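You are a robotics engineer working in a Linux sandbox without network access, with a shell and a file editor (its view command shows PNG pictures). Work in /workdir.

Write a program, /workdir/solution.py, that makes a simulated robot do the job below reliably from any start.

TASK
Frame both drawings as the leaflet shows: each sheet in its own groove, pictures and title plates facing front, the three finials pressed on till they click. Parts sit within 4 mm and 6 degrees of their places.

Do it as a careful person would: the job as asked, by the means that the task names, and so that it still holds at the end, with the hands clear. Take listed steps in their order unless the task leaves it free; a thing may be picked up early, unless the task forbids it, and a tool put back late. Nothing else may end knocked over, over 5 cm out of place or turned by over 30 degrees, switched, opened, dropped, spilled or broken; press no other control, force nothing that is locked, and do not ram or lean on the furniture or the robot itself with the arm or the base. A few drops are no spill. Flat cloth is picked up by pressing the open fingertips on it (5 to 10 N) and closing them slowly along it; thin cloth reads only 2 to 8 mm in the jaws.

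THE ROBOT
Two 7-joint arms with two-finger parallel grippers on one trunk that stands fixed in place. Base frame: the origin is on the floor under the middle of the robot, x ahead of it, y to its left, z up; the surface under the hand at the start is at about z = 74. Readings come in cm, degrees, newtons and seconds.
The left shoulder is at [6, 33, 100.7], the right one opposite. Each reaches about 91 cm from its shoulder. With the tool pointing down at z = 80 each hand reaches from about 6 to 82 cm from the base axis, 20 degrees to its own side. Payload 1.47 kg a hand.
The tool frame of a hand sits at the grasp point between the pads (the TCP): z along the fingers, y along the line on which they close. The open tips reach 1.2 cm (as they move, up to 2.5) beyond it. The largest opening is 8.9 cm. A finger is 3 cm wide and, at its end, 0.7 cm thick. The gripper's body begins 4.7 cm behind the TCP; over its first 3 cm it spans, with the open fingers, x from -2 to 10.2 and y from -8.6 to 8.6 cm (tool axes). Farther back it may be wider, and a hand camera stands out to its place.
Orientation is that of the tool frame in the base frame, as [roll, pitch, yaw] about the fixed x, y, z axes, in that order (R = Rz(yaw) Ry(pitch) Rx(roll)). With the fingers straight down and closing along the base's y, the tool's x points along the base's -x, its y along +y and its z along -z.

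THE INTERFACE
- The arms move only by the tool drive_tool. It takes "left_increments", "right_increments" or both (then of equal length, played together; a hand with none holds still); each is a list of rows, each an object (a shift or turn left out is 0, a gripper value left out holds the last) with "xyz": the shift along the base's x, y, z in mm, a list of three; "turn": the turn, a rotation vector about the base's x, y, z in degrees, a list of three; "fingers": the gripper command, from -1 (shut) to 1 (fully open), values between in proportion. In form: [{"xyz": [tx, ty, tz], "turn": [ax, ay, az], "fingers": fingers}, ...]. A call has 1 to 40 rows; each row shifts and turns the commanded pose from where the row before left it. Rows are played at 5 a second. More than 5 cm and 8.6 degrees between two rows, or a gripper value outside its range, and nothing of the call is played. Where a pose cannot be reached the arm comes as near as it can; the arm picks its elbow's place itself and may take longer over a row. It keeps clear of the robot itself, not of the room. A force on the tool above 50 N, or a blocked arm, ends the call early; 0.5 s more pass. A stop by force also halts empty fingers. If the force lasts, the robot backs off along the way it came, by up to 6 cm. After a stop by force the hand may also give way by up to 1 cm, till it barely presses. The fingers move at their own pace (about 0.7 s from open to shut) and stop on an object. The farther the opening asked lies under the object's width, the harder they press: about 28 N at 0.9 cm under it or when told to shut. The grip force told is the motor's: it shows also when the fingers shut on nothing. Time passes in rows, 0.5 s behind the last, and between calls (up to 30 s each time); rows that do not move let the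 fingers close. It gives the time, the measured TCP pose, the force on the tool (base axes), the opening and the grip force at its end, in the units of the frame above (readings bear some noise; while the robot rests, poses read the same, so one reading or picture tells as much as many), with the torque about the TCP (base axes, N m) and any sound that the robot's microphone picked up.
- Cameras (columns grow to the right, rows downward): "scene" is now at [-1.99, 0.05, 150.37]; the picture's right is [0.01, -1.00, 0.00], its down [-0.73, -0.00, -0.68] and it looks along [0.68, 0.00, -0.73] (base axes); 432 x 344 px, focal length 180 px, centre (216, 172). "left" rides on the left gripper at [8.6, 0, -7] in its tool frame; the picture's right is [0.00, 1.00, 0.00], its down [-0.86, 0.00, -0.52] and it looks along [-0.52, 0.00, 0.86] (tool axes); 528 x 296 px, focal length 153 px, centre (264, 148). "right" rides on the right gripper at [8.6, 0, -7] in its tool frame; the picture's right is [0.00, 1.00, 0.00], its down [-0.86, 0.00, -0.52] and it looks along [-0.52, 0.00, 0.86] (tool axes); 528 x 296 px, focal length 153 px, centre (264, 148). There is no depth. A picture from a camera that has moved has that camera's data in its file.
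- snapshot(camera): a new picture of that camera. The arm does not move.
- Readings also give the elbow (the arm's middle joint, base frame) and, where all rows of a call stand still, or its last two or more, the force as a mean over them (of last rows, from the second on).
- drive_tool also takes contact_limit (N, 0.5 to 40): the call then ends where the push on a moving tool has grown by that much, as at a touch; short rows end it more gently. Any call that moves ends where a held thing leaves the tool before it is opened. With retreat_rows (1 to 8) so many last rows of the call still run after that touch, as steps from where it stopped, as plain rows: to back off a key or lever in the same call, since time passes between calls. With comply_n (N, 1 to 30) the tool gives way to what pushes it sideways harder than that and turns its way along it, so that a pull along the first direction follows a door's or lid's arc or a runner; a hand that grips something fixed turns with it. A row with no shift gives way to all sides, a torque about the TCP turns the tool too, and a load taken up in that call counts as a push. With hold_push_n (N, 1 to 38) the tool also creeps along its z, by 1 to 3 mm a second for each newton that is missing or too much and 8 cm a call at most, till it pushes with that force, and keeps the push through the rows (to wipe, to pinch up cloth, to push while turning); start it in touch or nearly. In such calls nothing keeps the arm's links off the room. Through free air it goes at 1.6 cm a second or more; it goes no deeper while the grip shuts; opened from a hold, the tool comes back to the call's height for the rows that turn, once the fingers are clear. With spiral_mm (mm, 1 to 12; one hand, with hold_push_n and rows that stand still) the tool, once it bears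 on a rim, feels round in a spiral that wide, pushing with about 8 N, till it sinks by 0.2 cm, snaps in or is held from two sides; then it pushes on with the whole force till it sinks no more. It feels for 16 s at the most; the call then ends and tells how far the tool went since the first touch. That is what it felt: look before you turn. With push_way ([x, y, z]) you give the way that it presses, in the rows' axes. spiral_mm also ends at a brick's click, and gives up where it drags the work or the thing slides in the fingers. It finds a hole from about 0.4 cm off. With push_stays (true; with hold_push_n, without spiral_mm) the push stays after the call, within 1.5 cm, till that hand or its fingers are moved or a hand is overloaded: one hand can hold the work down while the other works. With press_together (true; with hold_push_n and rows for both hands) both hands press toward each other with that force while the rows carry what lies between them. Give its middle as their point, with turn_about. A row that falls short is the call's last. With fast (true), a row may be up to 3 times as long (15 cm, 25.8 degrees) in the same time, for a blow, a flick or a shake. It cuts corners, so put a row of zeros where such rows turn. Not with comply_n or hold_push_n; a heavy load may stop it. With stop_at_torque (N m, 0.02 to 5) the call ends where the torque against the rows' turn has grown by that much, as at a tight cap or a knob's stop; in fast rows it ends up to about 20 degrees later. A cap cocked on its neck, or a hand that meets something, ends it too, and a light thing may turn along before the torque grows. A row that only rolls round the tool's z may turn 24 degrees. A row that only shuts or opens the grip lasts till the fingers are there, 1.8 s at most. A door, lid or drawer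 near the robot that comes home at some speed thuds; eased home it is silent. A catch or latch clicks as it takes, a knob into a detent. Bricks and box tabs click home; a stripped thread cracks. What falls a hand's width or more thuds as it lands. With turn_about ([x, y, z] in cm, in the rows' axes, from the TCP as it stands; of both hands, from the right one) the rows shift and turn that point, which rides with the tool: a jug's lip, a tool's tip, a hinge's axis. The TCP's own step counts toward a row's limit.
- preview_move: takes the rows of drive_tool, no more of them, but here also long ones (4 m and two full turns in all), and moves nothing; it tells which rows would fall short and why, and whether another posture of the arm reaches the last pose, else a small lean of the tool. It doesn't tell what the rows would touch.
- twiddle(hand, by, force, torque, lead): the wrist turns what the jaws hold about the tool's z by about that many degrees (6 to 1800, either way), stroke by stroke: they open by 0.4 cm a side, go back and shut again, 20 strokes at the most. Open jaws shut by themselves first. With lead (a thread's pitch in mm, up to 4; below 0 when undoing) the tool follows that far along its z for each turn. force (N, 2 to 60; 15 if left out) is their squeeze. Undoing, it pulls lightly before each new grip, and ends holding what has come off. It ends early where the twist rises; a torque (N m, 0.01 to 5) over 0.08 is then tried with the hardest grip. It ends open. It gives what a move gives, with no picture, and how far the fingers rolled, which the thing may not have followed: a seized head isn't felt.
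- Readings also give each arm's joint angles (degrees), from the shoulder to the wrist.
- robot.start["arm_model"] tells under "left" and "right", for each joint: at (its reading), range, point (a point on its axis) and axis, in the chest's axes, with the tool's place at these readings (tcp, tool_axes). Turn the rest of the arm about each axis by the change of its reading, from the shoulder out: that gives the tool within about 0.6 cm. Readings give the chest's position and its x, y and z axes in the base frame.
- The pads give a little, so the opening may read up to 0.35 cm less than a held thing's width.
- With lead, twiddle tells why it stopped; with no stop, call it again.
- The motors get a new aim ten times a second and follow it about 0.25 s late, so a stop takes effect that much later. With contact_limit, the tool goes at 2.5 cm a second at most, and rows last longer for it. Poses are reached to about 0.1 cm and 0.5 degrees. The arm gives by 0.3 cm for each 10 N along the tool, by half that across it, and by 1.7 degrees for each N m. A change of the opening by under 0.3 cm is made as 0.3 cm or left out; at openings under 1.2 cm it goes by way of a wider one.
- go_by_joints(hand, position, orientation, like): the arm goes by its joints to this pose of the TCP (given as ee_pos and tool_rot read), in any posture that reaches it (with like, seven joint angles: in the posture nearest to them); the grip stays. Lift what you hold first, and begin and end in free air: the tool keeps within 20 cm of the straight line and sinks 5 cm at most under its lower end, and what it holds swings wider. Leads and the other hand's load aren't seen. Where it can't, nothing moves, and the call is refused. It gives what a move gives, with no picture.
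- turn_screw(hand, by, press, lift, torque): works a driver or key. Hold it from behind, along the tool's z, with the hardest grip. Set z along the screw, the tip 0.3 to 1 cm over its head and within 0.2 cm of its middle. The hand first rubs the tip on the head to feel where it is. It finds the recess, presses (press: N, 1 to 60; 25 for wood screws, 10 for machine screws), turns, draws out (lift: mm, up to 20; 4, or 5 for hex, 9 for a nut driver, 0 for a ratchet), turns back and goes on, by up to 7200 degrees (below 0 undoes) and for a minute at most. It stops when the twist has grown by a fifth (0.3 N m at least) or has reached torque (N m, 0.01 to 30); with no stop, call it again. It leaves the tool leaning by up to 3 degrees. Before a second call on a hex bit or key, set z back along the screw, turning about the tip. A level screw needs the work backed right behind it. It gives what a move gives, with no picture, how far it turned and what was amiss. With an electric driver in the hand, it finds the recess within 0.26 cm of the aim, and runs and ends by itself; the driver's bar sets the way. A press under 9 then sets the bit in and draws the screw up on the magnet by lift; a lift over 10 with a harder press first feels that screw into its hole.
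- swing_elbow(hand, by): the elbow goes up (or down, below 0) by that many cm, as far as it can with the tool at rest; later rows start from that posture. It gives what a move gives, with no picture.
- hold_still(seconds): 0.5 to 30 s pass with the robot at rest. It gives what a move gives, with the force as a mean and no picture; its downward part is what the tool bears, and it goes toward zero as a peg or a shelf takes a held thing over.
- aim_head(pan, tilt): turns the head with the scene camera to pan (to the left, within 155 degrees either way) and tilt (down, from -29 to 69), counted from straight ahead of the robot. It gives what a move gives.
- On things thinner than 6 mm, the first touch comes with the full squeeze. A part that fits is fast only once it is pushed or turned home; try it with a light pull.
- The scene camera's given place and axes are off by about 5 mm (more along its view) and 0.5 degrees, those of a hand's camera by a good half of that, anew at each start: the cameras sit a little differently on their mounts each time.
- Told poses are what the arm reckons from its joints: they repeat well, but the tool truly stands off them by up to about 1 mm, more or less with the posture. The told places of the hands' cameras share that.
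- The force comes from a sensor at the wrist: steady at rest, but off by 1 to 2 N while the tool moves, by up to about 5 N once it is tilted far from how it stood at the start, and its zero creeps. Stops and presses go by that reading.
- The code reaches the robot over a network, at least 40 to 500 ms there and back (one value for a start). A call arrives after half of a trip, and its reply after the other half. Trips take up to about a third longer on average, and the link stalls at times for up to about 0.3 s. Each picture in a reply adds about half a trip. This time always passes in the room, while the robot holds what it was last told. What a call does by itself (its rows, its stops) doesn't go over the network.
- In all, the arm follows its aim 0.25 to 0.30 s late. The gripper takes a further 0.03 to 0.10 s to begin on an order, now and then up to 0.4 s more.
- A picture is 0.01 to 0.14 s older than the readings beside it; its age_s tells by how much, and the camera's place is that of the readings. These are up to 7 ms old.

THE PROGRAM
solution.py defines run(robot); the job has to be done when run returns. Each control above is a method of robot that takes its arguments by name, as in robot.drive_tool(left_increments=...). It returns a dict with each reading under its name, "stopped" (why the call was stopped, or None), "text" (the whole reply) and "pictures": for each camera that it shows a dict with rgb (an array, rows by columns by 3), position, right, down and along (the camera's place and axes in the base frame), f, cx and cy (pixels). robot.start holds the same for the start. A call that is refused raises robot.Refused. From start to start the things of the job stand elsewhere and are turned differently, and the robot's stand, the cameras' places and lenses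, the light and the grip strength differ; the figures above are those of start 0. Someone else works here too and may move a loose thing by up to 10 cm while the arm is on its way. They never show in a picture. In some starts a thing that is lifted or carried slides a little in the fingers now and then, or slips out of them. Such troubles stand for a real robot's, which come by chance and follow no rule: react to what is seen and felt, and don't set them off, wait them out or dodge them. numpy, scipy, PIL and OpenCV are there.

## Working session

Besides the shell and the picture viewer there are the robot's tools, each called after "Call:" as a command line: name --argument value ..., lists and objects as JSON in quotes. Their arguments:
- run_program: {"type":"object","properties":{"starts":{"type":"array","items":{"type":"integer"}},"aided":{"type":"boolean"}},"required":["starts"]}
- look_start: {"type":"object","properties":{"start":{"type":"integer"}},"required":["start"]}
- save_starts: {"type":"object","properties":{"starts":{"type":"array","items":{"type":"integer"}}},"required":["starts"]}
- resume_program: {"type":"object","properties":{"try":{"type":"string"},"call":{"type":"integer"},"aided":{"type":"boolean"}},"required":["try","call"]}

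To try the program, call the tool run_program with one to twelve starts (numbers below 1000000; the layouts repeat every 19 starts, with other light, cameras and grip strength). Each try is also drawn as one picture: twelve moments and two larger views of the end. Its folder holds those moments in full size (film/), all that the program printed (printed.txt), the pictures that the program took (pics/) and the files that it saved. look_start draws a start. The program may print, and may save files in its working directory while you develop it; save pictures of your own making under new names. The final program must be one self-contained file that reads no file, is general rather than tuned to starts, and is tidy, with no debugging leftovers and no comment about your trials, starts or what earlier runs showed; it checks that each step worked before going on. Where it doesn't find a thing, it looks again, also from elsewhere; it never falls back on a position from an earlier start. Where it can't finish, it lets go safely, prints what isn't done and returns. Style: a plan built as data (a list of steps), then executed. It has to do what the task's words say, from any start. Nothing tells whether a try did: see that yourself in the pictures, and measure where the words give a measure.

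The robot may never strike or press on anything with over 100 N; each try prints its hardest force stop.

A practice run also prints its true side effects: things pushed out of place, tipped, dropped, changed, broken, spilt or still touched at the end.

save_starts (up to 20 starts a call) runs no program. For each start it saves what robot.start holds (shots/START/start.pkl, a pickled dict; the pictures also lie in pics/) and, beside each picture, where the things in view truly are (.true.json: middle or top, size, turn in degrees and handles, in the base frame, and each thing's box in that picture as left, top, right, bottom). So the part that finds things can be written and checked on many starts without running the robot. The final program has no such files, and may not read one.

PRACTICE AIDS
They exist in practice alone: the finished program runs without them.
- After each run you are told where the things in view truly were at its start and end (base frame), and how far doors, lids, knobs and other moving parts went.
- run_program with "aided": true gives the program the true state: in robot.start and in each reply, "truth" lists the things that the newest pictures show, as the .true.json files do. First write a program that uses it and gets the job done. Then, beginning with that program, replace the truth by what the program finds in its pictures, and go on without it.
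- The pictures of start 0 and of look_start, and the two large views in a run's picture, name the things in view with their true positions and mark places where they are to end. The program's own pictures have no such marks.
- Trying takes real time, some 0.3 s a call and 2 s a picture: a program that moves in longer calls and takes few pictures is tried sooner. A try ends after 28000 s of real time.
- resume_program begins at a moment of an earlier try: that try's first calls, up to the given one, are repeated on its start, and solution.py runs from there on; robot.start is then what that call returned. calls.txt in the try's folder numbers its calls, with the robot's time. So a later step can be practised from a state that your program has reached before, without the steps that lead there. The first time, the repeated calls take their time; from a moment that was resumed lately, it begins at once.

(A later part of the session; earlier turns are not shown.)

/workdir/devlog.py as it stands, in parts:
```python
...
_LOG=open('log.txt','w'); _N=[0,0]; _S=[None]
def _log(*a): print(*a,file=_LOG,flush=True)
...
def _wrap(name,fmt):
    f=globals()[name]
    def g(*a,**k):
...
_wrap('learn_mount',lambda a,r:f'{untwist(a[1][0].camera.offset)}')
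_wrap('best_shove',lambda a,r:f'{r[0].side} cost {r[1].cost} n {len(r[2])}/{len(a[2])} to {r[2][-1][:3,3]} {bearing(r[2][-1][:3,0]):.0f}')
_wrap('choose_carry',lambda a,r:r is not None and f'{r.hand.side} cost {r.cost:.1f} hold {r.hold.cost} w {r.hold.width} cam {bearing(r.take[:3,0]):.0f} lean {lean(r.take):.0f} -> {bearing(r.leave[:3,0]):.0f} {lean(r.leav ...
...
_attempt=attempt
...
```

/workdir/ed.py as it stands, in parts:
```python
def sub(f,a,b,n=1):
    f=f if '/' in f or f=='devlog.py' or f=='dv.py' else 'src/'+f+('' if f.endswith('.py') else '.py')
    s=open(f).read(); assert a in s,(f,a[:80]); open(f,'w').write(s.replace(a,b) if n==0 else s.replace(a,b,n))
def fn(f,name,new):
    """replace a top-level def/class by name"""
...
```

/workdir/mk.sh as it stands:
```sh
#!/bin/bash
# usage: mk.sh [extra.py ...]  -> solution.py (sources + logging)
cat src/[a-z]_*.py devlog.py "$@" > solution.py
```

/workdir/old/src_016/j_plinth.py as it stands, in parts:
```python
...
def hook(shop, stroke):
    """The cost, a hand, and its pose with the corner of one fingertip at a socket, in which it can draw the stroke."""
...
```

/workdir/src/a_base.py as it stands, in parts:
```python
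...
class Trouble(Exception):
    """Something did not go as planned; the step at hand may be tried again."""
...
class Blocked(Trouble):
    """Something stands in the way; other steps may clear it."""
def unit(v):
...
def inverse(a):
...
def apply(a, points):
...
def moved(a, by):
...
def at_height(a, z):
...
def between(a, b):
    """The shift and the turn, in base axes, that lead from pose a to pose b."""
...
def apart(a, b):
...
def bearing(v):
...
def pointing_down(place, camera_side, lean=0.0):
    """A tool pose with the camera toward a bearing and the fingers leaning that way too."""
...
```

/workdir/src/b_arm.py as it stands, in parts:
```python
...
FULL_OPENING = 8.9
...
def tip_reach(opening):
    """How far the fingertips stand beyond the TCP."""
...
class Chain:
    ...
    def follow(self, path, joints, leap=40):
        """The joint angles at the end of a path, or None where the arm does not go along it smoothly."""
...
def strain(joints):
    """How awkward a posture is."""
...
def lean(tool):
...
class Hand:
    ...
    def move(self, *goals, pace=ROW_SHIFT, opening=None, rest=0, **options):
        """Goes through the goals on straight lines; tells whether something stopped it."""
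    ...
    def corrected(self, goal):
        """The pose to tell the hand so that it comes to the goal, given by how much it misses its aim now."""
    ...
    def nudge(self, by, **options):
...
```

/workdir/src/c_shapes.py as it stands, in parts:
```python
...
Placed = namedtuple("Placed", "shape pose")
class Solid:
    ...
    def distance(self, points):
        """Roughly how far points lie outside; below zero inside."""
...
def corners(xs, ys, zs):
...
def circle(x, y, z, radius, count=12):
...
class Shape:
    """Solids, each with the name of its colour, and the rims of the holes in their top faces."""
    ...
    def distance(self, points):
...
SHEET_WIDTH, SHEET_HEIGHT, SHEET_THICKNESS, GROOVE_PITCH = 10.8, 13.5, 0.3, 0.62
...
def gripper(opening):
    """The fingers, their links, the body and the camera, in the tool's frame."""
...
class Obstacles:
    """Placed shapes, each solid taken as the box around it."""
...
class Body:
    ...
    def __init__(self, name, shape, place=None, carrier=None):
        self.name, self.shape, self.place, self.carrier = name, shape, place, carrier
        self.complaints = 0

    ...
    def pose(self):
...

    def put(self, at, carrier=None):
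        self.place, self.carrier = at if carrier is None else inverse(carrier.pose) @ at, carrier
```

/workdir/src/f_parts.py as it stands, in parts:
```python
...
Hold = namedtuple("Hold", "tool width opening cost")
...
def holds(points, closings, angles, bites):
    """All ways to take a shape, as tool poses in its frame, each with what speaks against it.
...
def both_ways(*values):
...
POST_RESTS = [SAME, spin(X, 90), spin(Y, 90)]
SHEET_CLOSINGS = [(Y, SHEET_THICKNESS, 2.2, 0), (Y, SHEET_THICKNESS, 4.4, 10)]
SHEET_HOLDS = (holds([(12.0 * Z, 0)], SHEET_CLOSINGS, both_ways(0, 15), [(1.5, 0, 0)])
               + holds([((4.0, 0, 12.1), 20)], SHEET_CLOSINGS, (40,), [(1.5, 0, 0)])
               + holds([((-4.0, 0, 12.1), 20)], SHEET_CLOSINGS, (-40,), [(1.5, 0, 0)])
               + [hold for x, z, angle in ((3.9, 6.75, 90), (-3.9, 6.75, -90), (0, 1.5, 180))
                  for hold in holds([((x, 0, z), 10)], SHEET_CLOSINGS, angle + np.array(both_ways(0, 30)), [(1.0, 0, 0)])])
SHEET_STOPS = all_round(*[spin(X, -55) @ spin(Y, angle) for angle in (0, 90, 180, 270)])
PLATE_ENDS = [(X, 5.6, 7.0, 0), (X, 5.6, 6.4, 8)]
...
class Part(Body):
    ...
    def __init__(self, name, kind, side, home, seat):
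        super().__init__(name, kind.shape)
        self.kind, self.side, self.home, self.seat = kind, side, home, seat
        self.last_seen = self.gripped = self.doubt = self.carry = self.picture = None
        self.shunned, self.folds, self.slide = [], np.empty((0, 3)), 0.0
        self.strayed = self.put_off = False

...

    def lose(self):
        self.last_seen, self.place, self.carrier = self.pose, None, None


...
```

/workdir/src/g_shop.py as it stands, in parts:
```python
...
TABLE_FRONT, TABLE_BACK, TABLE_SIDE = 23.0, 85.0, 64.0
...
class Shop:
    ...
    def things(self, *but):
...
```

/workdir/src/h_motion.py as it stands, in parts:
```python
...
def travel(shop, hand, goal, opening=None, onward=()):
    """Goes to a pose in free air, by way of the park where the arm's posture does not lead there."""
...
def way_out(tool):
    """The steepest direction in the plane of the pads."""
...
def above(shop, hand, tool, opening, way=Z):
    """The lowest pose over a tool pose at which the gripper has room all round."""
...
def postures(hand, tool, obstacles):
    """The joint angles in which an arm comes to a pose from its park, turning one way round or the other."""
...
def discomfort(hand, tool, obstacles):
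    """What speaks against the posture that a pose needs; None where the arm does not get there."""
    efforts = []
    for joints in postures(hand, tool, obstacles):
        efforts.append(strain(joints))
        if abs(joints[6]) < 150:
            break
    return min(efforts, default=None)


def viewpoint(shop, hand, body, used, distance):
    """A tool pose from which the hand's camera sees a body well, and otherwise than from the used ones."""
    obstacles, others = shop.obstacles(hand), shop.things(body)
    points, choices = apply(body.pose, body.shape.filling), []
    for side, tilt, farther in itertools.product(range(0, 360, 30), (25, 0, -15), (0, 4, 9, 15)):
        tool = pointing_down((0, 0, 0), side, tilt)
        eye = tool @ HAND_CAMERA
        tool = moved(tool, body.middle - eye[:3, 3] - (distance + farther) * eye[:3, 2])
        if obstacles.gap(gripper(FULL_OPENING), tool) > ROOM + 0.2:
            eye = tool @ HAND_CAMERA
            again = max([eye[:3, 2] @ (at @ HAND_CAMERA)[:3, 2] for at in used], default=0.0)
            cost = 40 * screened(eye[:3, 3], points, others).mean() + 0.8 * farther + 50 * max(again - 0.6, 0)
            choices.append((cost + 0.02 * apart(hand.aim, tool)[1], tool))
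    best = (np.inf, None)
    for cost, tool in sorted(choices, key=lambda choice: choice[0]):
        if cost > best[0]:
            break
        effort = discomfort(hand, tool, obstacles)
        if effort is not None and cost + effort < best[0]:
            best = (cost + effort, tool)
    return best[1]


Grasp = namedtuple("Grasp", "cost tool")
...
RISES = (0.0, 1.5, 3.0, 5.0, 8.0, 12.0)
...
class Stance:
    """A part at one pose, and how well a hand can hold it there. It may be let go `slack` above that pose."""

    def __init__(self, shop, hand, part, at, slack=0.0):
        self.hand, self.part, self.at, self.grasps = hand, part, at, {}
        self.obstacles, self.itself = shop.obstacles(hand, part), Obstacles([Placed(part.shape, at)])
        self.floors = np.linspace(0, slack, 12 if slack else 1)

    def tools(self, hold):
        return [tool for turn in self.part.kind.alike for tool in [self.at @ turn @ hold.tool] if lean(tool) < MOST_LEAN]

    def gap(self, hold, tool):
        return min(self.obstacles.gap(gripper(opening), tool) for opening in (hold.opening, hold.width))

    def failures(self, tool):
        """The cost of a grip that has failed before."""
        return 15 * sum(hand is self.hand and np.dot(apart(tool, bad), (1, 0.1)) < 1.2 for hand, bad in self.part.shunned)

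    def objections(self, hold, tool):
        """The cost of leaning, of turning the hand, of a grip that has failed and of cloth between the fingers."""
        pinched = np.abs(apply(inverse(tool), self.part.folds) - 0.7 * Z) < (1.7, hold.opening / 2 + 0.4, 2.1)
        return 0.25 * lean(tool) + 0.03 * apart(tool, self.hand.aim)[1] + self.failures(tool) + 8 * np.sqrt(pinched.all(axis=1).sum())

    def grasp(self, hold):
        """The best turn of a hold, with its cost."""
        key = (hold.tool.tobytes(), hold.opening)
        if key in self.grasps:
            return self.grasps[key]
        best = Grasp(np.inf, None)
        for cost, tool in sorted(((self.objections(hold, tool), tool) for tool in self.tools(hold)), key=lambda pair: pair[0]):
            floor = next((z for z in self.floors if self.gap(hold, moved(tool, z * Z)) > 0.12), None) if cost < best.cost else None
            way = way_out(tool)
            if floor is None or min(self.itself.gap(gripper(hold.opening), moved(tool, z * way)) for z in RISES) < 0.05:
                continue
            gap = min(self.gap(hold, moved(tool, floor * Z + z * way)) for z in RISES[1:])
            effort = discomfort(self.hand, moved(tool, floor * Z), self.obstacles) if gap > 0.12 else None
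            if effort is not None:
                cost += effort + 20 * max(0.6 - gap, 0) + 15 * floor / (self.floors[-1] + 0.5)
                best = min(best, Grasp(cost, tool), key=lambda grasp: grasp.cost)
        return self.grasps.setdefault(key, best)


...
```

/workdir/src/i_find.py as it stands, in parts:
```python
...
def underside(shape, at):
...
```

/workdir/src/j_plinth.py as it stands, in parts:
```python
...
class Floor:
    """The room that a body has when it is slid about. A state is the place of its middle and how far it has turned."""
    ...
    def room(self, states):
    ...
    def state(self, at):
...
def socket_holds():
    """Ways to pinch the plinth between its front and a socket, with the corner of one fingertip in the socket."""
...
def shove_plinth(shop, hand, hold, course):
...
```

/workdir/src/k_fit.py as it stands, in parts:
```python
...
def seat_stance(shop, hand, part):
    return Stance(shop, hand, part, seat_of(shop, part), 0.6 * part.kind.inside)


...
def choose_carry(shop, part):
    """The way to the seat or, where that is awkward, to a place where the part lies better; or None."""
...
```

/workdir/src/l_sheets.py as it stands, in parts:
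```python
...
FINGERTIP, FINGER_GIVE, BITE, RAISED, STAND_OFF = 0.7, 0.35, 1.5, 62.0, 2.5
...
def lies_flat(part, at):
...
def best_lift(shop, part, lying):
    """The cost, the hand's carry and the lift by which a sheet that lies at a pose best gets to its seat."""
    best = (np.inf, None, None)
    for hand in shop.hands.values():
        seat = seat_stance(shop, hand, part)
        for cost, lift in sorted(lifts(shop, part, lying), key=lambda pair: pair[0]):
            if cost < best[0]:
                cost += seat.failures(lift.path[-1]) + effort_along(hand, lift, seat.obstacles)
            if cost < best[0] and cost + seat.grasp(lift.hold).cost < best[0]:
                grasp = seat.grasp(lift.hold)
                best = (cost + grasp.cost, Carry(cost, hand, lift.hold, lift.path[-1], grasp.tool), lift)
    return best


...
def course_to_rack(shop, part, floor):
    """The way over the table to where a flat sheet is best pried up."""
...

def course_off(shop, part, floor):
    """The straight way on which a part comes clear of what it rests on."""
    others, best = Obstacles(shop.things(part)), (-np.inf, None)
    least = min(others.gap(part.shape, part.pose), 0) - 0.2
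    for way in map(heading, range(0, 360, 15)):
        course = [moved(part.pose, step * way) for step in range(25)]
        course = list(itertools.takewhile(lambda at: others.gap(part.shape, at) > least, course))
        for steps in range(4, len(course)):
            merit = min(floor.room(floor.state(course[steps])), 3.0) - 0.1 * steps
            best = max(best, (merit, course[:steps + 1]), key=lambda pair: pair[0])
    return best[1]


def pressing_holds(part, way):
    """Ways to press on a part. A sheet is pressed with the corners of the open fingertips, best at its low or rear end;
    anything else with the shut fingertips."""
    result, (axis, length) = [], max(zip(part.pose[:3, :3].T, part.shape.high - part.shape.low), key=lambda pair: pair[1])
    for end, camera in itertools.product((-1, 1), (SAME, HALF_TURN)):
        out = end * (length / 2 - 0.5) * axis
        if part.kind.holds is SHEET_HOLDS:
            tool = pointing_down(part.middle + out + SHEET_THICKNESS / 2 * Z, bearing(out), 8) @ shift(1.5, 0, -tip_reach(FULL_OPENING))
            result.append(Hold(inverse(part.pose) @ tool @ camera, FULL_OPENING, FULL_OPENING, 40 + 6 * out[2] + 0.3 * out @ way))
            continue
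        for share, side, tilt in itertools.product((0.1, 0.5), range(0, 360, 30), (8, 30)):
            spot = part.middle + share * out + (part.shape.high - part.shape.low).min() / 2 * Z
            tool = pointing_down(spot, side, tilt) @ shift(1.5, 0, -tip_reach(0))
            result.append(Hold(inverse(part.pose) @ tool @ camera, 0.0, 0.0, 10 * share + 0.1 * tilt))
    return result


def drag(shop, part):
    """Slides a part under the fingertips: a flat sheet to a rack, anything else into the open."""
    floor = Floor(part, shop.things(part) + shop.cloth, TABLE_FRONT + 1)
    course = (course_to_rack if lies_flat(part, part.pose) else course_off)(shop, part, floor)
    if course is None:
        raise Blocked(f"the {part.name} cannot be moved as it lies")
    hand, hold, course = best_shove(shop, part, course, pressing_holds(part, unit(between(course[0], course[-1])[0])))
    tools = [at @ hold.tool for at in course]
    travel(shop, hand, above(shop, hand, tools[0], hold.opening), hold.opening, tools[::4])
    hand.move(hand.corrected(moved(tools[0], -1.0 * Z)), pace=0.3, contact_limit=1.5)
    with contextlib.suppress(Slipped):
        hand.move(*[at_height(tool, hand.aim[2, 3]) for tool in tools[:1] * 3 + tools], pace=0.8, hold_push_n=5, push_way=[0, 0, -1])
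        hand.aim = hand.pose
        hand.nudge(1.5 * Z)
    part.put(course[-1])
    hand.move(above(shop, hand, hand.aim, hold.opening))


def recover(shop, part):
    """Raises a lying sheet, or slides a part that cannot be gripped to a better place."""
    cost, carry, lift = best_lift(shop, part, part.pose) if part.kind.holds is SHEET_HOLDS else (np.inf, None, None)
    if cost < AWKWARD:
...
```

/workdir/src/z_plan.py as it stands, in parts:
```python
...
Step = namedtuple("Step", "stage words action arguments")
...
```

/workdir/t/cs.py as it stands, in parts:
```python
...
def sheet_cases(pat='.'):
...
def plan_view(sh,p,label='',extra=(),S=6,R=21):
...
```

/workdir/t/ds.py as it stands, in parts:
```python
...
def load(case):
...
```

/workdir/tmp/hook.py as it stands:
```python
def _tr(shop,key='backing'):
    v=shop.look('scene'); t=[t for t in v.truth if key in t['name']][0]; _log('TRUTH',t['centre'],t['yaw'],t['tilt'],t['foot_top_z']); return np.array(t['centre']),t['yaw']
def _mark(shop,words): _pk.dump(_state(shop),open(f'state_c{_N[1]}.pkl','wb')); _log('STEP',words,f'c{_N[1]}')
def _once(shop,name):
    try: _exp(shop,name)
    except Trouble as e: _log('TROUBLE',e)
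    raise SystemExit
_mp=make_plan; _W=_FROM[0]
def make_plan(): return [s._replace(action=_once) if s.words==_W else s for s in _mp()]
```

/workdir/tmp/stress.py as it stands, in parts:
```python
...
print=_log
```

```bash
cd /workdir; cp -r src old/src_039; ./py - <<'E'
from ed import *
sub('f_parts','''    def lose(self):''','''    def failures(self, hand, tool):
        """The cost of a tool pose that has been tried on it in vain."""
        return 15 * sum(one is hand and np.dot(apart(tool, bad), (1, 0.1)) < 1.2 for one, bad in self.shunned)

    def lose(self):''')
sub('h_motion','''    def failures(self, tool):
        """The cost of a grip that has failed before."""
        return 15 * sum(hand is self.hand and np.dot(apart(tool, bad), (1, 0.1)) < 1.2 for hand, bad in self.part.shunned)

''','')
sub('h_motion','''        return 0.25 * lean(tool) + 0.03 * apart(tool, self.hand.aim)[1] + self.failures(tool) + 8 * np.sqrt(pinched.all(axis=1).sum())''',
'''        return (0.25 * lean(tool) + 0.03 * apart(tool, self.hand.aim)[1] + self.part.failures(self.hand, tool)
                + 8 * np.sqrt(pinched.all(axis=1).sum()))''')
sub('l_sheets','seat.failures(lift.path[-1])','part.failures(hand, lift.path[-1])')
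fn('j_plinth','best_shove','''
Shove = namedtuple("Shove", "cost hand hold course", defaults=[None] * 3)


def best_shove(shop, body, course, holds, limit=np.inf):
    """The hand and the hold by which a body is slid the farthest along a course in comfort."""
    best = Shove(limit)
    marks = sorted({*range(0, len(course), 3), len(course) - 1})
    for hand in shop.hands.values():
        obstacles = shop.obstacles(hand, body)
        for hold in sorted(holds, key=lambda hold: hold.cost):
            tools, fingers = [at @ hold.tool for at in course], gripper(hold.opening)
            cost = hold.cost + 0.01 * np.dot(apart(tools[0], hand.park), (10, 1)) + 2 * body.failures(hand, tools[0])
            if cost > best.cost or min(obstacles.gap(fingers, moved(tools[0], z * Z)) for z in (0.5, 3, 6)) < 0.4:
                continue
            for joints in postures(hand, tools[0], obstacles):
                worst = strain(joints)
                for mark in marks[1:]:
                    joints = hand.chain.follow([tools[mark]], joints)
                    if joints is None or obstacles.gap(fingers, moved(tools[mark], 0.5 * Z)) < 0.4 or cost + worst > best.cost:
                        break
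                    worst = max(worst, strain(joints))
                    total = cost + worst + (10 + 40 * (1 - mark / marks[-1]) if mark < marks[-1] else 0)
                    best = min(best, Shove(total, hand, hold, course[:mark + 1]), key=lambda shove: shove.cost)
    return best
''')
sub('j_plinth','''        if course is None:
            raise Trouble("the plinth is hemmed in")
        shove_plinth(shop, *best_shove(shop, shop.plinth, course, socket_holds()))''','''        shove = course and best_shove(shop, shop.plinth, course, socket_holds())
        if not shove or shove.hand is None:
            raise Trouble("the plinth is hemmed in")
        shove_plinth(shop, *shove[1:])''')
# failures live on Body
s=open('src/f_parts.py').read()
a=s.index('    def failures'); b=s.index('    def lose')
blk=s[a:b]; open('src/f_parts.py','w').write(s[:a]+s[b:])
sub('c_shapes','''    def put(self, at''',blk+'''    def put(self, at''')
sub('c_shapes','self.complaints = 0','self.complaints, self.shunned = 0, []')
sub('f_parts','self.shunned, self.folds, self.slide = [], np.empty((0, 3)), 0.0','self.folds, self.slide = np.empty((0, 3)), 0.0')
fn('l_sheets','course_off','''
def courses_off(shop, part, floor):
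    """The straight ways on which a part comes clear of what it rests on, each with what speaks against it."""
    others = Obstacles(shop.things(part))
    least = min(others.gap(part.shape, part.pose), 0) - 0.2
    for way in map(heading, bearing(max(part.pose[:3, :3].T, key=lambda axis: np.hypot(*axis[:2]))) + np.arange(0, 360, 15)):
        course = [moved(part.pose, step * way) for step in range(25)]
        course = list(itertools.takewhile(lambda at: others.gap(part.shape, at) > least, course))
        costs = [steps + 10 * max(3 - floor.room(floor.state(at)), 0) for steps, at in enumerate(course)][4:]
        if costs:
            yield min(costs), course[:5 + np.argmin(costs)]
''')
fn('l_sheets','pressing_holds','''
def edges_of(part):
    """For each edge of a flat part, the step from its middle to the edge and the edge's direction."""
    (across, up), (width, height) = part.pose[:3, ::2][:, :2].T, (part.shape.high - part.shape.low)[::2]
    return [(end * size / 2 * axis, other) for axis, other, size in ((across, up, width), (up, across, height)) for end in (-1, 1)]


def fingertips_at(spot, side, tilt, opening, way=None):
    """The tool pose with the lowest corners of the fingertips on a spot or, given a way, a little short of it."""
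    tool = pointing_down((0, 0, 0), side, tilt)
    tips = apply(tool, corners((-1.5, 1.5), both_ways(opening / 2 + FINGERTIP), [tip_reach(opening)]))
    low = tips[tips[:, 2] < tips[:, 2].min() + 0.1].mean(axis=0)
    return moved(tool, spot - low - (0 if way is None else (((tips - low) @ way).max() + 0.8) * way))


def pushing_holds(shop, part, way):
    """Ways to set the fingertips behind the edge of a flat part that trails as it moves along a way."""
    out, along = min(edges_of(part), key=lambda edge: edge[0] @ way / np.linalg.norm(edge[0]))
    ahead, spot, itself = unit(-out * (1, 1, 0)), part.middle + out, Obstacles([part.placed])
    ground = shop.ground(circle(*spot - 1.5 * ahead, 1.0))[:, 2].max() + 0.1
    styles = [(0.0, (90, -90), 6), (0.0, (0, 180), 10)] + [(6.0, (0, 180), 0)] * (abs(along[2]) < 0.3 and part.shape.radius > 8)
    for (opening, sides, cost), z, tilt in itertools.product(styles, {ground, max(ground, spot[2] - 1)}, both_ways(0, 15, 30)):
        for side in sides:
            tool = fingertips_at(np.r_[spot[:2], z], bearing(ahead) + side, tilt, opening, ahead)
            if ahead @ way > 0.9 and min(itself.gap(gripper(opening), moved(tool, rise * Z)) for rise in RISES) > 0.2:
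                yield Hold(inverse(part.pose) @ tool, 0.0, opening, cost + 0.2 * abs(tilt) + 2 * (z - ground) + 150 * (1 - ahead @ way))


def pressing_holds(part, way):
    """Ways to press on a part. A sheet is pressed with the corners of the open fingertips, best at its high or rear end;
    anything else with the shut fingertips."""
    size = part.shape.high - part.shape.low
    if part.kind.holds is SHEET_HOLDS:
        for (out, along), side, tilt in itertools.product(edges_of(part), (0, 180), both_ways(8, 25)):
            spot = part.middle + out - 0.7 * unit(out) + size.min() / 2 * Z
            if abs(part.pose[2, 1]) > 0.8 and abs(along[2]) < 0.1:
                tool = fingertips_at(spot, bearing(out) + side, tilt, FULL_OPENING)
                yield Hold(inverse(part.pose) @ tool, size.min(), FULL_OPENING, 30 - 10 * out[2] + 0.3 * out @ way + 0.3 * abs(tilt))
    else:
        for share, side, tilt in itertools.product(both_ways(0.05, 0.22), range(0, 360, 30), both_ways(8, 30)):
            spot = part.middle + share * size.max() * part.pose[:3, size.argmax()] + size.min() / 2 * Z
            yield Hold(inverse(part.pose) @ fingertips_at(spot, side, tilt, 0.0), size.min(), 0.0, 20 + 20 * abs(share) + 0.1 * abs(tilt))


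def best_slide(shop, part):
    """How best to slide a part: a flat sheet to a rack, anything else into the open."""
    floor, best = Floor(part, shop.things(part) + shop.cloth, TABLE_FRONT + 1), Shove(np.inf)
    flat = lies_flat(part, part.pose)
    courses = [(0, course_to_rack(shop, part, floor))] if flat else courses_off(shop, part, floor)
    for cost, course in sorted(courses, key=lambda pair: pair[0]):
        if course and cost < best.cost:
            way = unit(between(course[0], course[-1])[0])
            touches = [*pressing_holds(part, way), *(pushing_holds(shop, part, way) if part.shape.flat and not flat else ())]
            shove = best_shove(shop, part, course, touches, best.cost - cost)
            best = best if shove.hand is None else shove._replace(cost=shove.cost + cost)
    return best
''')
fn('l_sheets','drag','''
def drag(shop, part):
    """Slides a part under the fingertips or before them."""
    _, hand, hold, course = best_slide(shop, part)
    if hand is None:
        raise Blocked(f"the {part.name} cannot be moved as it lies")
    tools, pressed = [at @ hold.tool for at in course], hold.width > 0
    part.shunned.append((hand, tools[0]))
    travel(shop, hand, above(shop, hand, tools[0], hold.opening), hold.opening, tools[::4])
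    touched = hand.move(hand.corrected(moved(tools[0], -(2.0 if pressed else 0.5) * Z)), pace=0.3, contact_limit=1.5)
    with contextlib.suppress(Slipped):
        if pressed:
            hand.move(*[at_height(tool, hand.aim[2, 3]) for tool in tools[:1] * 3 + tools], pace=0.8, hold_push_n=5, push_way=[0, 0, -1])
            hand.aim = hand.pose
        else:
            hand.nudge((0.1 if touched else 0.5) * Z, rest=1)
            hand.nudge(between(tools[0], tools[-1])[0], pace=0.5, contact_limit=3.5)
        hand.nudge(1.5 * Z)
    part.put(course[-1])
    hand.move(above(shop, hand, hand.aim, hold.opening))
''')
sub('devlog.py',"_wrap('best_shove',lambda a,r:f'{r[0].side} cost {r[1].cost} n {len(r[2])}/{len(a[2])} to {r[2][-1][:3,3]} {bearing(r[2][-1][:3,0]):.0f}')",
"_wrap('best_slide',lambda a,r:r.hand and f'{r.hand.side} cost {r.cost:.0f} {\"press\" if r.hold.width else \"push\"} op {r.hold.opening} lean {lean(r.course[0]@r.hold.tool):.0f} by {between(r.course[0],r.course[-1])[0]}')")
E
cat > t/s3.py <<'E'
exec(open('/workdir/t/cs.py').read())
ims=[]
for tag,sh,p in sheet_cases(sys.argv[1] if sys.argv[1:] else '.'):
    if abs(p.pose[2,1])<0.5 and choose_carry(sh,p): continue
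    t0=time.time(); r=best_slide(sh,p)
    print(tag,r.hand and f'{r.hand.side} cost {r.cost:.0f} {"press" if r.hold.width else "push"} op {r.hold.opening} lean {lean(r.course[0]@r.hold.tool):.0f} by {between(r.course[0],r.course[-1])[0]} tip {underside(gripper(r.hold.opening),r.course[0]@r.hold.tool)-74:.1f}',f'{time.time()-t0:.0f}s',flush=True)
    if r.hand:
        g=gripper(r.hold.opening); tips=Shape(*[('b',g.solids[i]) for i in (0,3,8)])
        ims.append(plan_view(sh,p,tag,[Placed(p.shape,r.course[-1]),Placed(tips,r.course[0]@r.hold.tool)]))
side(ims,cols=5)
E
./py t/s3.py
```

```text
Traceback (most recent call last):
  File "/workdir/t/s3.py", line 5, in <module>
    t0=time.time(); r=best_slide(sh,p)
                      ~~~~~~~~~~^^^^^^
  File "all", line 2254, in best_slide
  File "all", line 2222, in pushing_holds
TypeError: can't multiply sequence by non-int of type 'numpy.bool'
```

```bash
cd /workdir; ./py - <<'E'
from ed import *
sub('l_sheets','''    styles = [(0.0, (90, -90), 6), (0.0, (0, 180), 10)] + [(6.0, (0, 180), 0)] * (abs(along[2]) < 0.3 and part.shape.radius > 8)
''','''    styles = [(0.0, (90, -90), 6), (0.0, (0, 180), 10)]
    if abs(along[2]) < 0.3 and part.shape.radius > 8:
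        styles.append((6.0, (0, 180), 0))
''')
E
./py t/s3.py
```

```text
47 right backing right cost 42 push op 6.0 lean 0 by [ 3.3  16.68  0.  ] tip 0.1 2s
47 left drawing left cost 60 press op 8.9 lean 8 by [2.47 4.34 0.  ] tip 1.0 0s
47 right drawing right cost 26 push op 6.0 lean 15 by [-4.99  0.36  0.  ] tip 1.9 1s
48 right backing right cost 40 push op 0.0 lean 0 by [ -0.35 -15.     0.  ] tip 2.0 1s
49 left drawing left cost 91 press op 8.9 lean 25 by [  9.03 -11.97   0.  ] tip 2.5 1s
49 left mount None 0s
50 right drawing right cost 32 push op 6.0 lean 15 by [-7.   -0.15  0.  ] tip 1.9 2s
51 right drawing right cost 32 push op 6.0 lean 15 by [-6.   -0.02  0.  ] tip 1.9 1s
52 right drawing right cost 97 push op 0.0 lean 15 by [ 0.29 -2.99  0.  ] tip 6.5 1s
53 right mount right cost 19 push op 6.0 lean 0 by [  0.74 -14.98   0.  ] tip 1.9 3s
56 left backing None 4s
56 left mount left cost 26 push op 6.0 lean 0 by [-4.2  15.44  0.  ] tip 1.9 1s
57 right drawing left cost 34 push op 0.0 lean 15 by [ -4.39 -12.24   0.  ] tip 2.5 1s
58 left backing right cost 40 press op 8.9 lean 8 by [ 3.91 -7.83  0.  ] tip 0.3 2s
58 right backing right cost 42 press op 8.9 lean 8 by [  4.11 -16.09   0.  ] tip 0.3 2s
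49 right pane right cost 38 push op 6.0 lean 0 by [10.71 14.47  0.  ] tip 4.1 2s
52 left pane left cost 24 push op 6.0 lean 0 by [-16.97   0.97   0.  ] tip 1.9 0s
53 left pane left cost 20 push op 0.0 lean 0 by [-7.   -0.25  0.  ] tip 1.9 0s
53 right pane right cost 19 push op 6.0 lean 0 by [-9.    0.11  0.  ] tip 0.1 2s
57 left pane left cost 31 push op 6.0 lean 0 by [-22.    -0.04   0.  ] tip 1.9 0s
```

View /workdir/tmp/m.png

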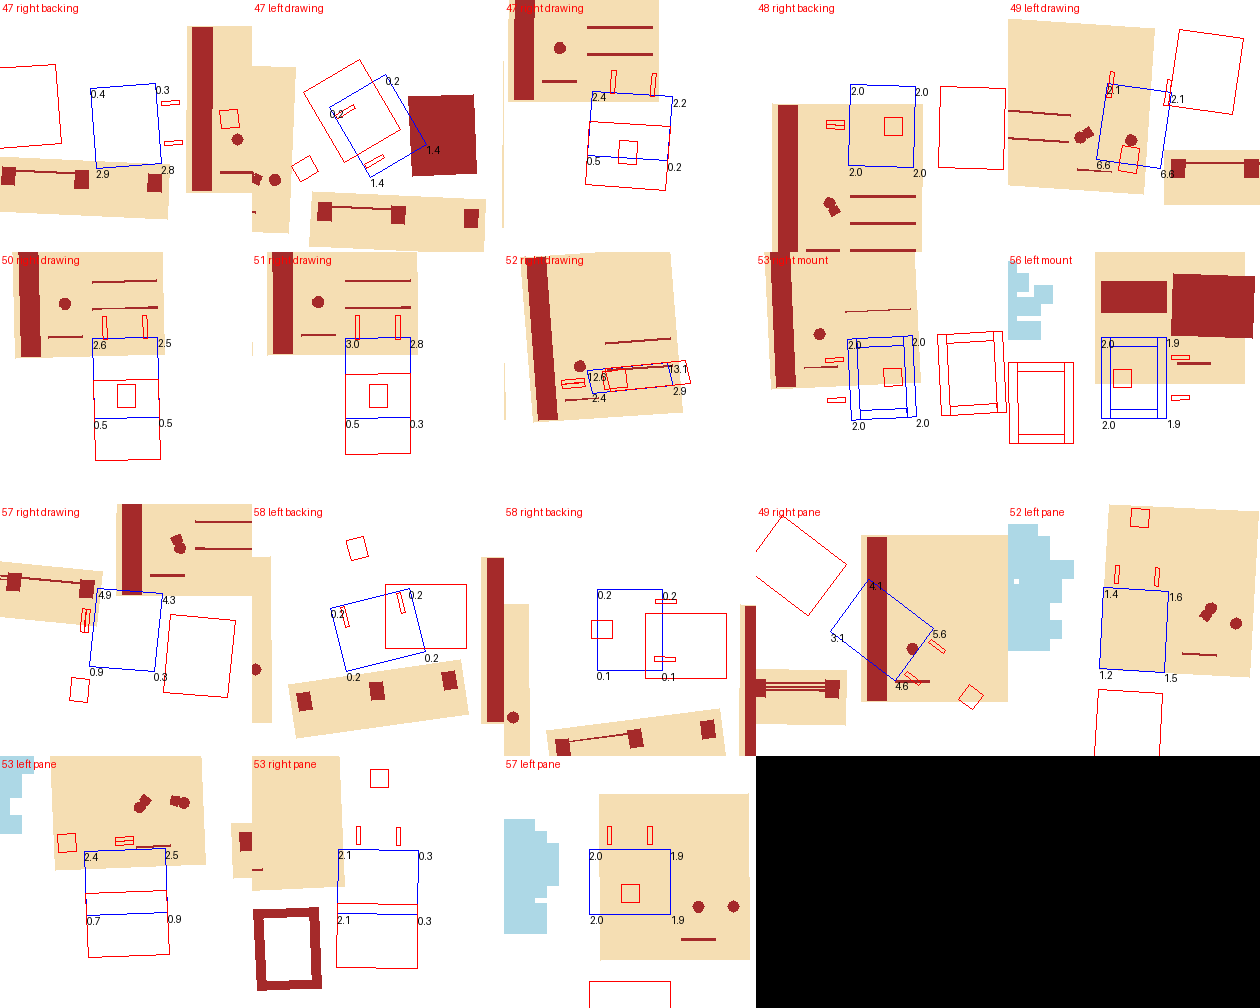

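```bash
cd /workdir; awk "/RELEASED left drawing/{f=1} f" runs/039_start51/log.txt | grep -v 'best_way_round\|resemblance\|find_stand' | sed -n '8,52p' | cut -c1-190
```

```text
   c200 view 64 left
   c201 t396.3 drive l n9 [42.32, 18.54, 100.01] F [-0.3, 0.1, 0.4] op 8.88  
   c202 view 65 left
   c203 t398.9 drive l n9 [42.83, 15.13, 100.07] F [-0.1, 0.2, 0.3] op 8.88  
   c204 view 66 left
 hunt left drawing 0.90 [54.76 28.77 82.54] up [-0.    0.24  0.97] [7.4s]
   c205 t409.1 drive l n9 [54.78, 31.39, 94.35] F [-0.4, -0.2, 0.1] op 8.88  
   c206 view 67 left
   c207 t414.4 drive l n21 [49.83, 25.96, 93.19] F [-0.5, 0.2, -0.1] op 8.88  
   c208 view 68 left
 inspect left drawing True err [-0.08  0.03  0.02] yaw 0.3 tilt 14 [0.5s]
 choose_carry left cost 62.9 hold 20 w 0.3 cam -95 lean 42 -> -88 40 False [0.5s]
   c209 t420.7 drive l n18 [33.93, 41.93, 110.02] F [-0.3, 0.0, 0.1] op 8.88  
   c210 t422.5 go_by l n0 [33.97, 41.99, 110.03] F [-0.3, -0.1, 0.1] op 8.88  
   c211 t429.2 drive l n26 [58.19, 24.53, 94.09] F [0.6, 0.5, 0.2] op 2.16  
   c212 view 69 left
   c213 t430.6 drive l n3 [57.9, 24.54, 92.96] F [0.9, 0.6, 0.1] op 2.16  
   c214 t433.2 drive l n10 [56.89, 24.29, 88.38] F [0.8, 0.4, 0.2] op 2.16  
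   c215 t434.3 drive l n1 [56.88, 24.28, 88.38] F [0.6, 0.6, 0.3] op 0.32  
   c216 t435.5 drive l n3 [57.26, 24.43, 90.32] F [0.4, 0.6, -0.3] op 0.32  
   c217 t439.0 drive l n14 [53.37, -0.4, 106.25] F [-0.1, 0.4, -0.2] op 0.32  
   c218 view 70 left
 anchor plinth share 0.78 len 109 at [52.02 -2.09 76.39] -87.3 err [ 0.02 -0.09 -0.01] yaw -0.3 tilt 0 [0.1s]
   c219 view 71 scene
 measure left drawing moved in tool [-0.03  0.04 -0.05  0.02  0.27  0.01] over seat [  2.45   1.98  16.55  10.02 -11.36] err [-0.08  0.02 -0.04] yaw 0.4 tilt 15 [0.4s]
   c220 t441.0 drive l n4 [53.49, -0.46, 105.39] F [0.3, 0.4, -0.3] op 0.32  
   c221 t441.9 drive l n1 [53.5, -0.45, 105.37] F [0.1, 0.4, -0.3] op 0.32  
   c222 view 72 left
 anchor plinth share 0.76 len 108 at [52.03 -2.1  76.4 ] -87.2 err [ 0.03 -0.1  -0.  ] yaw -0.2 tilt 0 [0.1s]
   c223 view 73 scene
 measure left drawing moved in tool [ 0.04 -0.01  0.07 -0.03  0.06  0.02] over seat [ 1.41  1.22 15.68  6.2  -6.76] err [-0.04 -0.01 -0.06] yaw 0.4 tilt 9 [0.4s]
   c224 t443.6 drive l n4 [53.49, -0.43, 105.16] F [0.3, 0.6, -0.7] op 0.32  
   c225 t446.9 drive l n18 [53.04, 0.01, 103.25] F [0.0, 0.5, -0.4] op 0.27 stopped in row 13 (left hand): the force on t 
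   c226 t448.0 drive l n1 [52.98, 0.05, 103.58] F [0.1, 0.8, -0.1] op 0.32  
   c227 t448.9 drive l n2 [53.0, 0.05, 103.59] F [0.0, 0.5, -0.1] op 0.32  
   c228 t450.9 drive l n11 [52.9, 0.07, 102.88] F [0.1, 0.5, 0.8] op 0.32 stopped in row 7 (left hand): the force on th 
   c229 t452.5 drive l n1 [52.81, 0.3, 103.51] F [0.3, 0.8, -0.1] op 0.32  
   c230 t453.4 drive l n3 [52.8, 0.32, 103.48] F [0.1, 0.7, -0.1] op 0.32  
   c231 t455.1 drive l n12 [52.77, 0.42, 103.08] F [0.3, 0.6, 1.0] op 0.32 stopped in row 5 (left hand): the force on th 
   c232 t456.2 drive l n1 [52.65, 0.5, 103.48] F [0.2, 0.7, -0.2] op 0.32  
   c233 t457.0 drive l n3 [52.67, 0.5, 103.5] F [0.2, 0.5, -0.3] op 0.32  
   c234 t458.6 drive l n13 [52.69, 0.49, 103.09] F [0.1, 0.6, 0.7] op 0.32 stopped in row 5 (left hand): the force on th 
   c235 t459.5 drive l n1 [52.61, 0.63, 103.42] F [0.5, 0.6, -0.1] op 0.32  
   c236 t460.3 drive l n3 [52.6, 0.59, 103.49] F [0.2, 0.6, -0.1] op 0.32  
   c237 t461.9 drive l n13 [52.66, 0.61, 103.07] F [0.0, 0.3, 2.5] op 0.32 stopped in row 5 (left hand): the force on th 
```

```bash
cd /workdir; ./py - <<'E'
from ed import *
s=open('src/f_parts.py').read()
a=s.index('SHEET_CLOSINGS ='); b=s.index('SHEET_STOPS =')
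s=s[:a]+'''SHEET_CLOSINGS = [(Y, SHEET_THICKNESS, 2.2, 0), (Y, SHEET_THICKNESS, 1.4, 8), (Y, SHEET_THICKNESS, 4.4, 10)]
SHEET_GRIPS = [(0, 13.5, (0, 15), (3.0, 0.9, 0.5), 0), (5.4, 13.5, (40,), (3.4, 2.0), 20), (5.4, 6.75, (60, 90, 120), (2.5, 0.9), 10),
               (5.4, 3.0, (30, 60), (2.0,), 14), (5.4, 10.5, (120, 150), (2.0,), 14), (0, 0, (180, 150), (2.5, 0.9), 10)]
SHEET_HOLDS = sorted((hold for x, z, angles, bites, cost in SHEET_GRIPS for side in (1, -1)
                      for hold in holds([((side * x, 0, z), cost)], SHEET_CLOSINGS, {side * a for a in angles if x or a % 180 or side > 0},
                                        [(bite, 0, 18 / bite - 18 / bites[0]) for bite in bites])), key=lambda hold: hold.cost)
'''+s[b:]
open('src/f_parts.py','w').write(s)
sub('h_motion','''    """A part at one pose, and how well a hand can hold it there. It may be let go `slack` above that pose."""

    def __init__(self, shop, hand, part, at, slack=0.0):
        self.hand, self.part, self.at, self.grasps = hand, part, at, {}''','''    """A part at one pose, and how well a hand can hold it there.

    It may be let go `slack` above that pose, and has to be held just so from `mouth` above it.
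    """

    def __init__(self, shop, hand, part, at, slack=0.0, mouth=0.0):
        self.hand, self.part, self.at, self.mouth, self.grasps = hand, part, at, mouth, {}''')
sub('h_motion','''            effort = discomfort(self.hand, moved(tool, floor * Z), self.obstacles) if gap > 0.12 else None
            if effort is not None:
                cost += effort + 20 * max(0.6 - gap, 0) + 15 * floor / (self.floors[-1] + 0.5)
                best = min(best, Grasp(cost, tool), key=lambda grasp: grasp.cost)''','''            if gap > 0.12:
                cost += 20 * max(0.6 - gap, 0) + 15 * floor / (self.floors[-1] + 0.5)
                cost += max(discomfort(self.hand, moved(tool, z * Z), self.obstacles) for z in {floor, max(floor, self.mouth)})
                best = min(best, Grasp(cost, tool), key=lambda grasp: grasp.cost)''')
sub('h_motion','''needs; None where the arm does not get there."""''','''needs; infinite where the arm does not get there."""''')
sub('h_motion','return min(efforts, default=None)','return min(efforts, default=np.inf)')
sub('h_motion','''        effort = discomfort(hand, tool, obstacles)
        if effort is not None and cost + effort < best[0]:
            best = (cost + effort, tool)''','''        best = min(best, (cost + discomfort(hand, tool, obstacles), tool), key=lambda choice: choice[0])''')
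sub('k_fit','0.6 * part.kind.inside)','0.6 * part.kind.inside, part.kind.mouth + 0.4)')
E
cat > t/s4.py <<'E'
exec(open('/workdir/t/cs.py').read())
print(len(SHEET_HOLDS))
for tag,sh,p in sheet_cases(sys.argv[1] if sys.argv[1:] else '.'):
    t0=time.time(); c=choose_carry(sh,p)
    if c or abs(p.pose[2,1])<0.5: print(tag,c and f'{c.hand.side} {c.cost:.0f} hold {c.hold.cost:.0f} tip {apply(c.hold.tool,tip_reach(0.3)*Z)} op {c.hold.opening} lean {lean(c.take):.0f} stop {c.stop is not None}',f'{time.time()-t0:.0f}s',flush=True)
E
./py t/s4.py; grep -n "discomfort" src/*.py
```

```text
234
51 right backing right 5 hold 0 tip [ 0.   0.  10.5] op 2.2 lean 7 stop False 0s
51 left drawing left 28 hold 14 tip [ 0.   0.  12.6] op 2.2 lean 14 stop False 0s
51 left mount left 15 hold 0 tip [ 0.   0.  10.5] op 2.2 lean 3 stop False 1s
52 right drawing None 0s
56 left backing None 0s
56 left drawing left 27 hold 10 tip [2.9  0.   6.75] op 2.2 lean 0 stop True 7s
57 left mount left 12 hold 0 tip [ 0.   0.  10.5] op 2.2 lean 3 stop False 0s
47 left pane left 15 hold 0 tip [ 0.   0.  10.5] op 2.2 lean 3 stop False 1s
50 left pane left 16 hold 0 tip [ 0.   0.  10.5] op 2.2 lean 3 stop False 1s
57 right pane right 19 hold 0 tip [ 0.   0.  10.5] op 2.2 lean 16 stop False 1s
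58 right pane right 11 hold 0 tip [ 0.   0.  10.5] op 2.2 lean 3 stop False 0s
src/h_motion.py:98:def discomfort(hand, tool, obstacles):
src/h_motion.py:125:        best = min(best, (cost + discomfort(hand, tool, obstacles), tool), key=lambda choice: choice[0])
src/h_motion.py:172:                cost += max(discomfort(self.hand, moved(tool, z * Z), self.obstacles) for z in {floor, max(floor, self.mouth)})
```

```bash
cd /workdir; cat > t/s5.py <<'E'
exec(open('/workdir/t/cs.py').read())
for tag,sh,p in sheet_cases('56 left back|52 right dr'):
    if tag.startswith('52'):
        c=[c for c in pickle.load(open('tmp/sheetcases.pkl','rb')) if c['run'].endswith('52') and 'right dr' in c['name']][0]; print(c['truth'], p.pose)
    h=sh.hands[p.side]; st=Stance(sh,h,p,p.pose); R=[]
    for x,z in [(s*5.4,z) for s in (1,-1) for z in (0,1.5,3,4.5,6.75,9,10.5,12,13.5)]+[(x,z) for x in (-3,0,3) for z in (0,13.5)]:
        for hd in holds([((x,0,z),0)],[(Y,.3,1.4,0)],range(-180,180,10),[(b,0,0) for b in (0.7,1.2,2.0)]):
            for t in st.tools(hd):
                g=min(st.gap(hd,moved(t,r*way_out(t))) for r in RISES)
                if g>0.12 and min(st.itself.gap(gripper(1.4),moved(t,r*way_out(t))) for r in RISES)>0.05:
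                    pad=apply(hd.tool,corners(np.linspace(-1.5,1.5,7),[0],np.linspace(-1.2,2.5,9))); area=(p.shape.distance(pad)<0).mean()*11
                    if area>1.5: R.append((round(g,2),x,z,round(np.degrees(np.arctan2(-hd.tool[0,2],-hd.tool[2,2]))),round(area,1),round(lean(t))))
    print(tag,len(R),sorted(set(R),reverse=True)[:12])
E
./py t/s5.py | sed 's/np.float64//g'
```

```text
[{'name': 'leaf study', 'centre': [53.8, -37.7, 80.9], 'size': [10.8, 0.3, 13.5], 'yaw': -176.0, 'tilt': 90, 'foot_top_z': [75.8, 86.1]}] [[ -0.33   0.94   0.1   53.28]
 [ -0.07   0.08  -0.99 -30.59]
 [ -0.94  -0.33   0.04  81.47]
 [  0.     0.     0.     1.  ]]
52 right drawing 102 [(1.82, -5.4, 0, -90, (1.6), 20), (1.78, -5.4, 0, -90, (2.6), 20), (1.71, -3, 0, -90, (4.5), 20), (1.64, -3, 0, -100, (4.0), 23), (1.64, -5.4, 0, -100, (2.1), 23), (1.6, -3, 0, -120, (3.1), 37), (1.59, -3, 0, -110, (3.5), 29), (1.53, -3, 0, -100, (4.7), 23), (1.52, -5.4, 0, -80, (2.6), 21), (1.52, -5.4, 0, -80, (1.9), 21), (1.51, -3, 0, -90, (5.1), 20), (1.51, -5.4, 0, -110, (1.7), 29)]
56 left backing 0 []
```

```bash
cd /workdir; ./py - <<'E'
from ed import *
s=open('src/f_parts.py').read()
a=s.index('SHEET_GRIPS ='); b=s.index('SHEET_STOPS =')
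s=s[:a]+'''SHEET_BITES = [(2.5, 0, 0), (0.9, 0, 12)]
SHEET_HOLDS = holds([(SHEET_HEIGHT * Z, 0)], SHEET_CLOSINGS, both_ways(0, 15), [(3.0, 0, 0), (0.9, 0, 14), (0.5, 0, 28)])
SHEET_HOLDS += holds([(0 * Z, 10)], SHEET_CLOSINGS, (150, 180, 210), SHEET_BITES)
for flank in (1, -1):
    SHEET_HOLDS += (holds([((5.2 * flank, 0, 13.5), 20)], SHEET_CLOSINGS, flank * np.array([0, 40, 90]), [(3.2, 0, 0), (2.0, 0, 6)])
                    + holds([((5.4 * flank, 0, 6.75), 10)], SHEET_CLOSINGS, flank * np.array([60, 90, 120]), SHEET_BITES)
                    + holds([((5.2 * flank, 0, 0), 20)], SHEET_CLOSINGS, flank * np.array([90, 140, 180]), [(2.5, 0, 0)]))
SHEET_HOLDS.sort(key=lambda hold: hold.cost)
'''+s[b:]
open('src/f_parts.py','w').write(s)
E
./py t/s4.py '5[12] |56'
cat > tmp/x3.py <<'E'
print=_log
def _exp(shop,name):
    ok=_attempt(shop,Step('x','fit the '+name,press_finial if 'finial' in name else fit_part,(name,))); _log('RESULT',name,ok)
E
cat > go.sh <<'E'
# usage: go.sh 039_start50 "right drawing" CALL
cd /workdir; ./py - "$@" <<'P'
import sys,glob
d=glob.glob(f'/workdir/runs/{sys.argv[1]}')[0]; c=sys.argv[3]
open('/workdir/tmp/extra.py','w').write(f'_FROM[:]=[{"fit the "+sys.argv[2]!r},{open(f"{d}/state_c{c}.pkl","rb").read()!r}]; _N[1]={c}\n')
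P
./mk.sh tmp/extra.py tmp/x3.py tmp/hook.py
E
chmod +x go.sh; cat > lg.sh <<'E'
# short log of a run: lg.sh 040 [n]
grep -v '^   c\|best_way_round\|resemblance\|find_stand\|anchor\|stripes\|best_lift.*inf\|presence\|measure' /workdir/runs/$1*/log.txt | cut -c1-150 | head -${2:-40}
E
chmod +x lg.sh; ./go.sh 039_start50 "right drawing" 179
```

```text
270
51 right backing right 5 hold 0 tip [ 0.   0.  10.5] op 2.2 lean 7 stop False 0s
51 left drawing left 28 hold 14 tip [ 0.   0.  12.6] op 2.2 lean 14 stop False 0s
51 left mount left 15 hold 0 tip [ 0.   0.  10.5] op 2.2 lean 3 stop False 1s
52 right drawing right 42 hold 20 tip [-2.7  0.  -0. ] op 2.2 lean 20 stop True 3s
56 left backing None 0s
56 left drawing left 27 hold 10 tip [2.9  0.   6.75] op 2.2 lean 0 stop True 7s
```

Call:
resume_program --try "039_start50" --call 179 --aided true

```text
start 50: the program crashed; ended at 309 s after 0 calls; force stops 0; side effects: none; picture: runs/040_start50/film.png
truly, at the start (base frame, cm): frame plinth middle [59.9, 6.3, 75.2], turned 3.0 degrees; end post middle [64.0, 24.0, 82.9], turned -90.0 degrees; middle post middle [64.0, 18.2, 82.9], turned -90.0 degrees; end post middle [64.1, -30.1, 82.9], turned 91.0 degrees; glazing pane middle [60.5, 34.0, 81.1], turned -90.0 degrees; window mount middle [55.8, 34.0, 81.2], turned -90.0 degrees; pot study middle [51.5, 34.0, 81.1], turned -90.0 degrees; backing board middle [65.0, 34.0, 81.1], turned -90.0 degrees; gold title plate middle [51.5, 24.0, 76.4], turned -90.0 degrees; glazing pane middle [60.8, -40.2, 81.1], turned -89.0 degrees; window mount middle [56.1, -40.3, 81.2], turned -89.0 degrees; leaf study middle [51.8, -40.4, 81.1], turned -89.0 degrees; backing board middle [65.3, -40.1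, 81.1], turned -89.0 degrees; silver title plate middle [51.6, -30.4, 76.4], turned -89.0 degrees; top rail middle [62.0, -24.3, 77.2], turned 1.0 degrees; finial middle [57.0, 24.0, 77.3], turned -90.0 degrees
truly, at the end (base frame, cm): frame plinth middle [51.8, -3.0, 75.2], turned -89.0 degrees; end post middle [52.9, 9.2, 83.5], turned -88.0 degrees; middle post middle [53.2, -3.0, 83.5], turned -90.0 degrees; end post middle [53.6, -15.2, 83.5], turned 91.0 degrees; glazing pane middle [60.5, 34.0, 81.1], turned -90.0 degrees; window mount middle [55.8, 34.0, 81.2], turned -90.0 degrees; pot study middle [53.4, 3.1, 83.2], turned -88.0 degrees; backing board middle [54.0, 3.0, 83.2], turned -88.0 degrees; gold title plate middle [51.5, 24.0, 76.4], turned -90.0 degrees; glazing pane middle [60.8, -40.2, 81.1], turned -89.0 degrees; window mount middle [56.1, -40.3, 81.2], turned -89.0 degrees; leaf study middle [44.6, -40.4, 75.3], turned -89.0 degrees; backing board middle [54.3, -9.0, 83.2], turned -88.0 degrees; silver title plate middle [51.6, -30.4, 76.4], turned -89.0 degrees; top rail middle [62.0, -24.3, 77.2], turned 1.0 degrees; finial middle [57.0, 24.0, 77.3], turned -90.0 degrees
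Traceback (most recent call last):
  File "solution.py", line 2452, in run
    try: _run(robot)
         ~~~~^^^^^^^
  File "solution.py", line 2366, in run
    if step in waiting and attempt(shop, step):
                           ~~~~~~~^^^^^^^^^^^^
  File "solution.py", line 2441, in attempt
    _log('STEP',step.words,f'c{_N[1]}'); _pk.dump(_state(shop),open(f'state_c{_N[1]}.pkl','wb'))
    ~~~~^^^^^^^^^^^^^^^^^^^^^^^^^^^^^^^
  File "solution.py", line 2378, in _log
    def _log(*a): print(*a,file=_LOG,flush=True)
                  ~~~~~^^^^^^^^^^^^^^^^^^^^^^^^^
TypeError: _log() got an unexpected keyword argument 'file'

During handling of the above exception, another exception occurred:

Traceback (most recent call last):
  File "solution.py", line 2454, in run
    except Exception: print(_tb.format_exc()[-900:]); _log(_tb.format_exc())
                      ~~~~~^^^^^^^^^^^^^^^^^^^^^^^^^
  File "solution.py", line 2378, in _log
    def _log(*a): print(*a,file=_LOG,flush=True)
                  ~~~~~^^^^^^^^^^^^^^^^^^^^^^^^^
TypeError: _log() got an unexpected keyword argument 'file'
```

```bash
cd /workdir; sed -n '178,181p' runs/039_start50/calls.txt | cut -c1-200; ./py - <<'E'
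from ed import *
sub('devlog.py',"def _log(*a): print(*a,file=_LOG,flush=True)","def _log(*a): _LOG.write(' '.join(map(str,a))+'\\n'); _LOG.flush()")
E
./py -c "
import pickle; s=pickle.load(open('runs/040_start50/start.pkl','rb')); print(s['t'], list(s))"
```

```text
178 308.4 s drive_tool
179 308.5 s snapshot
180 311.5 s snapshot
181 315.9 s drive_tool
308.5 ['stopped', 'text', 't', 'left_ee_pos', 'left_tool_rot', 'left_contact_force', 'left_torque', 'left_opening', 'left_gripper_force', 'left_joint angles', 'left_elbow', 'right_ee_pos', 'right_tool_rot', 'right_contact_force', 'right_torque', 'right_opening', 'right_gripper_force', 'right_joint angles', 'right_elbow', 'chest position', 'chest axes', 'head pan, tilt', 'taken', 'truth', 'arm_model']
```

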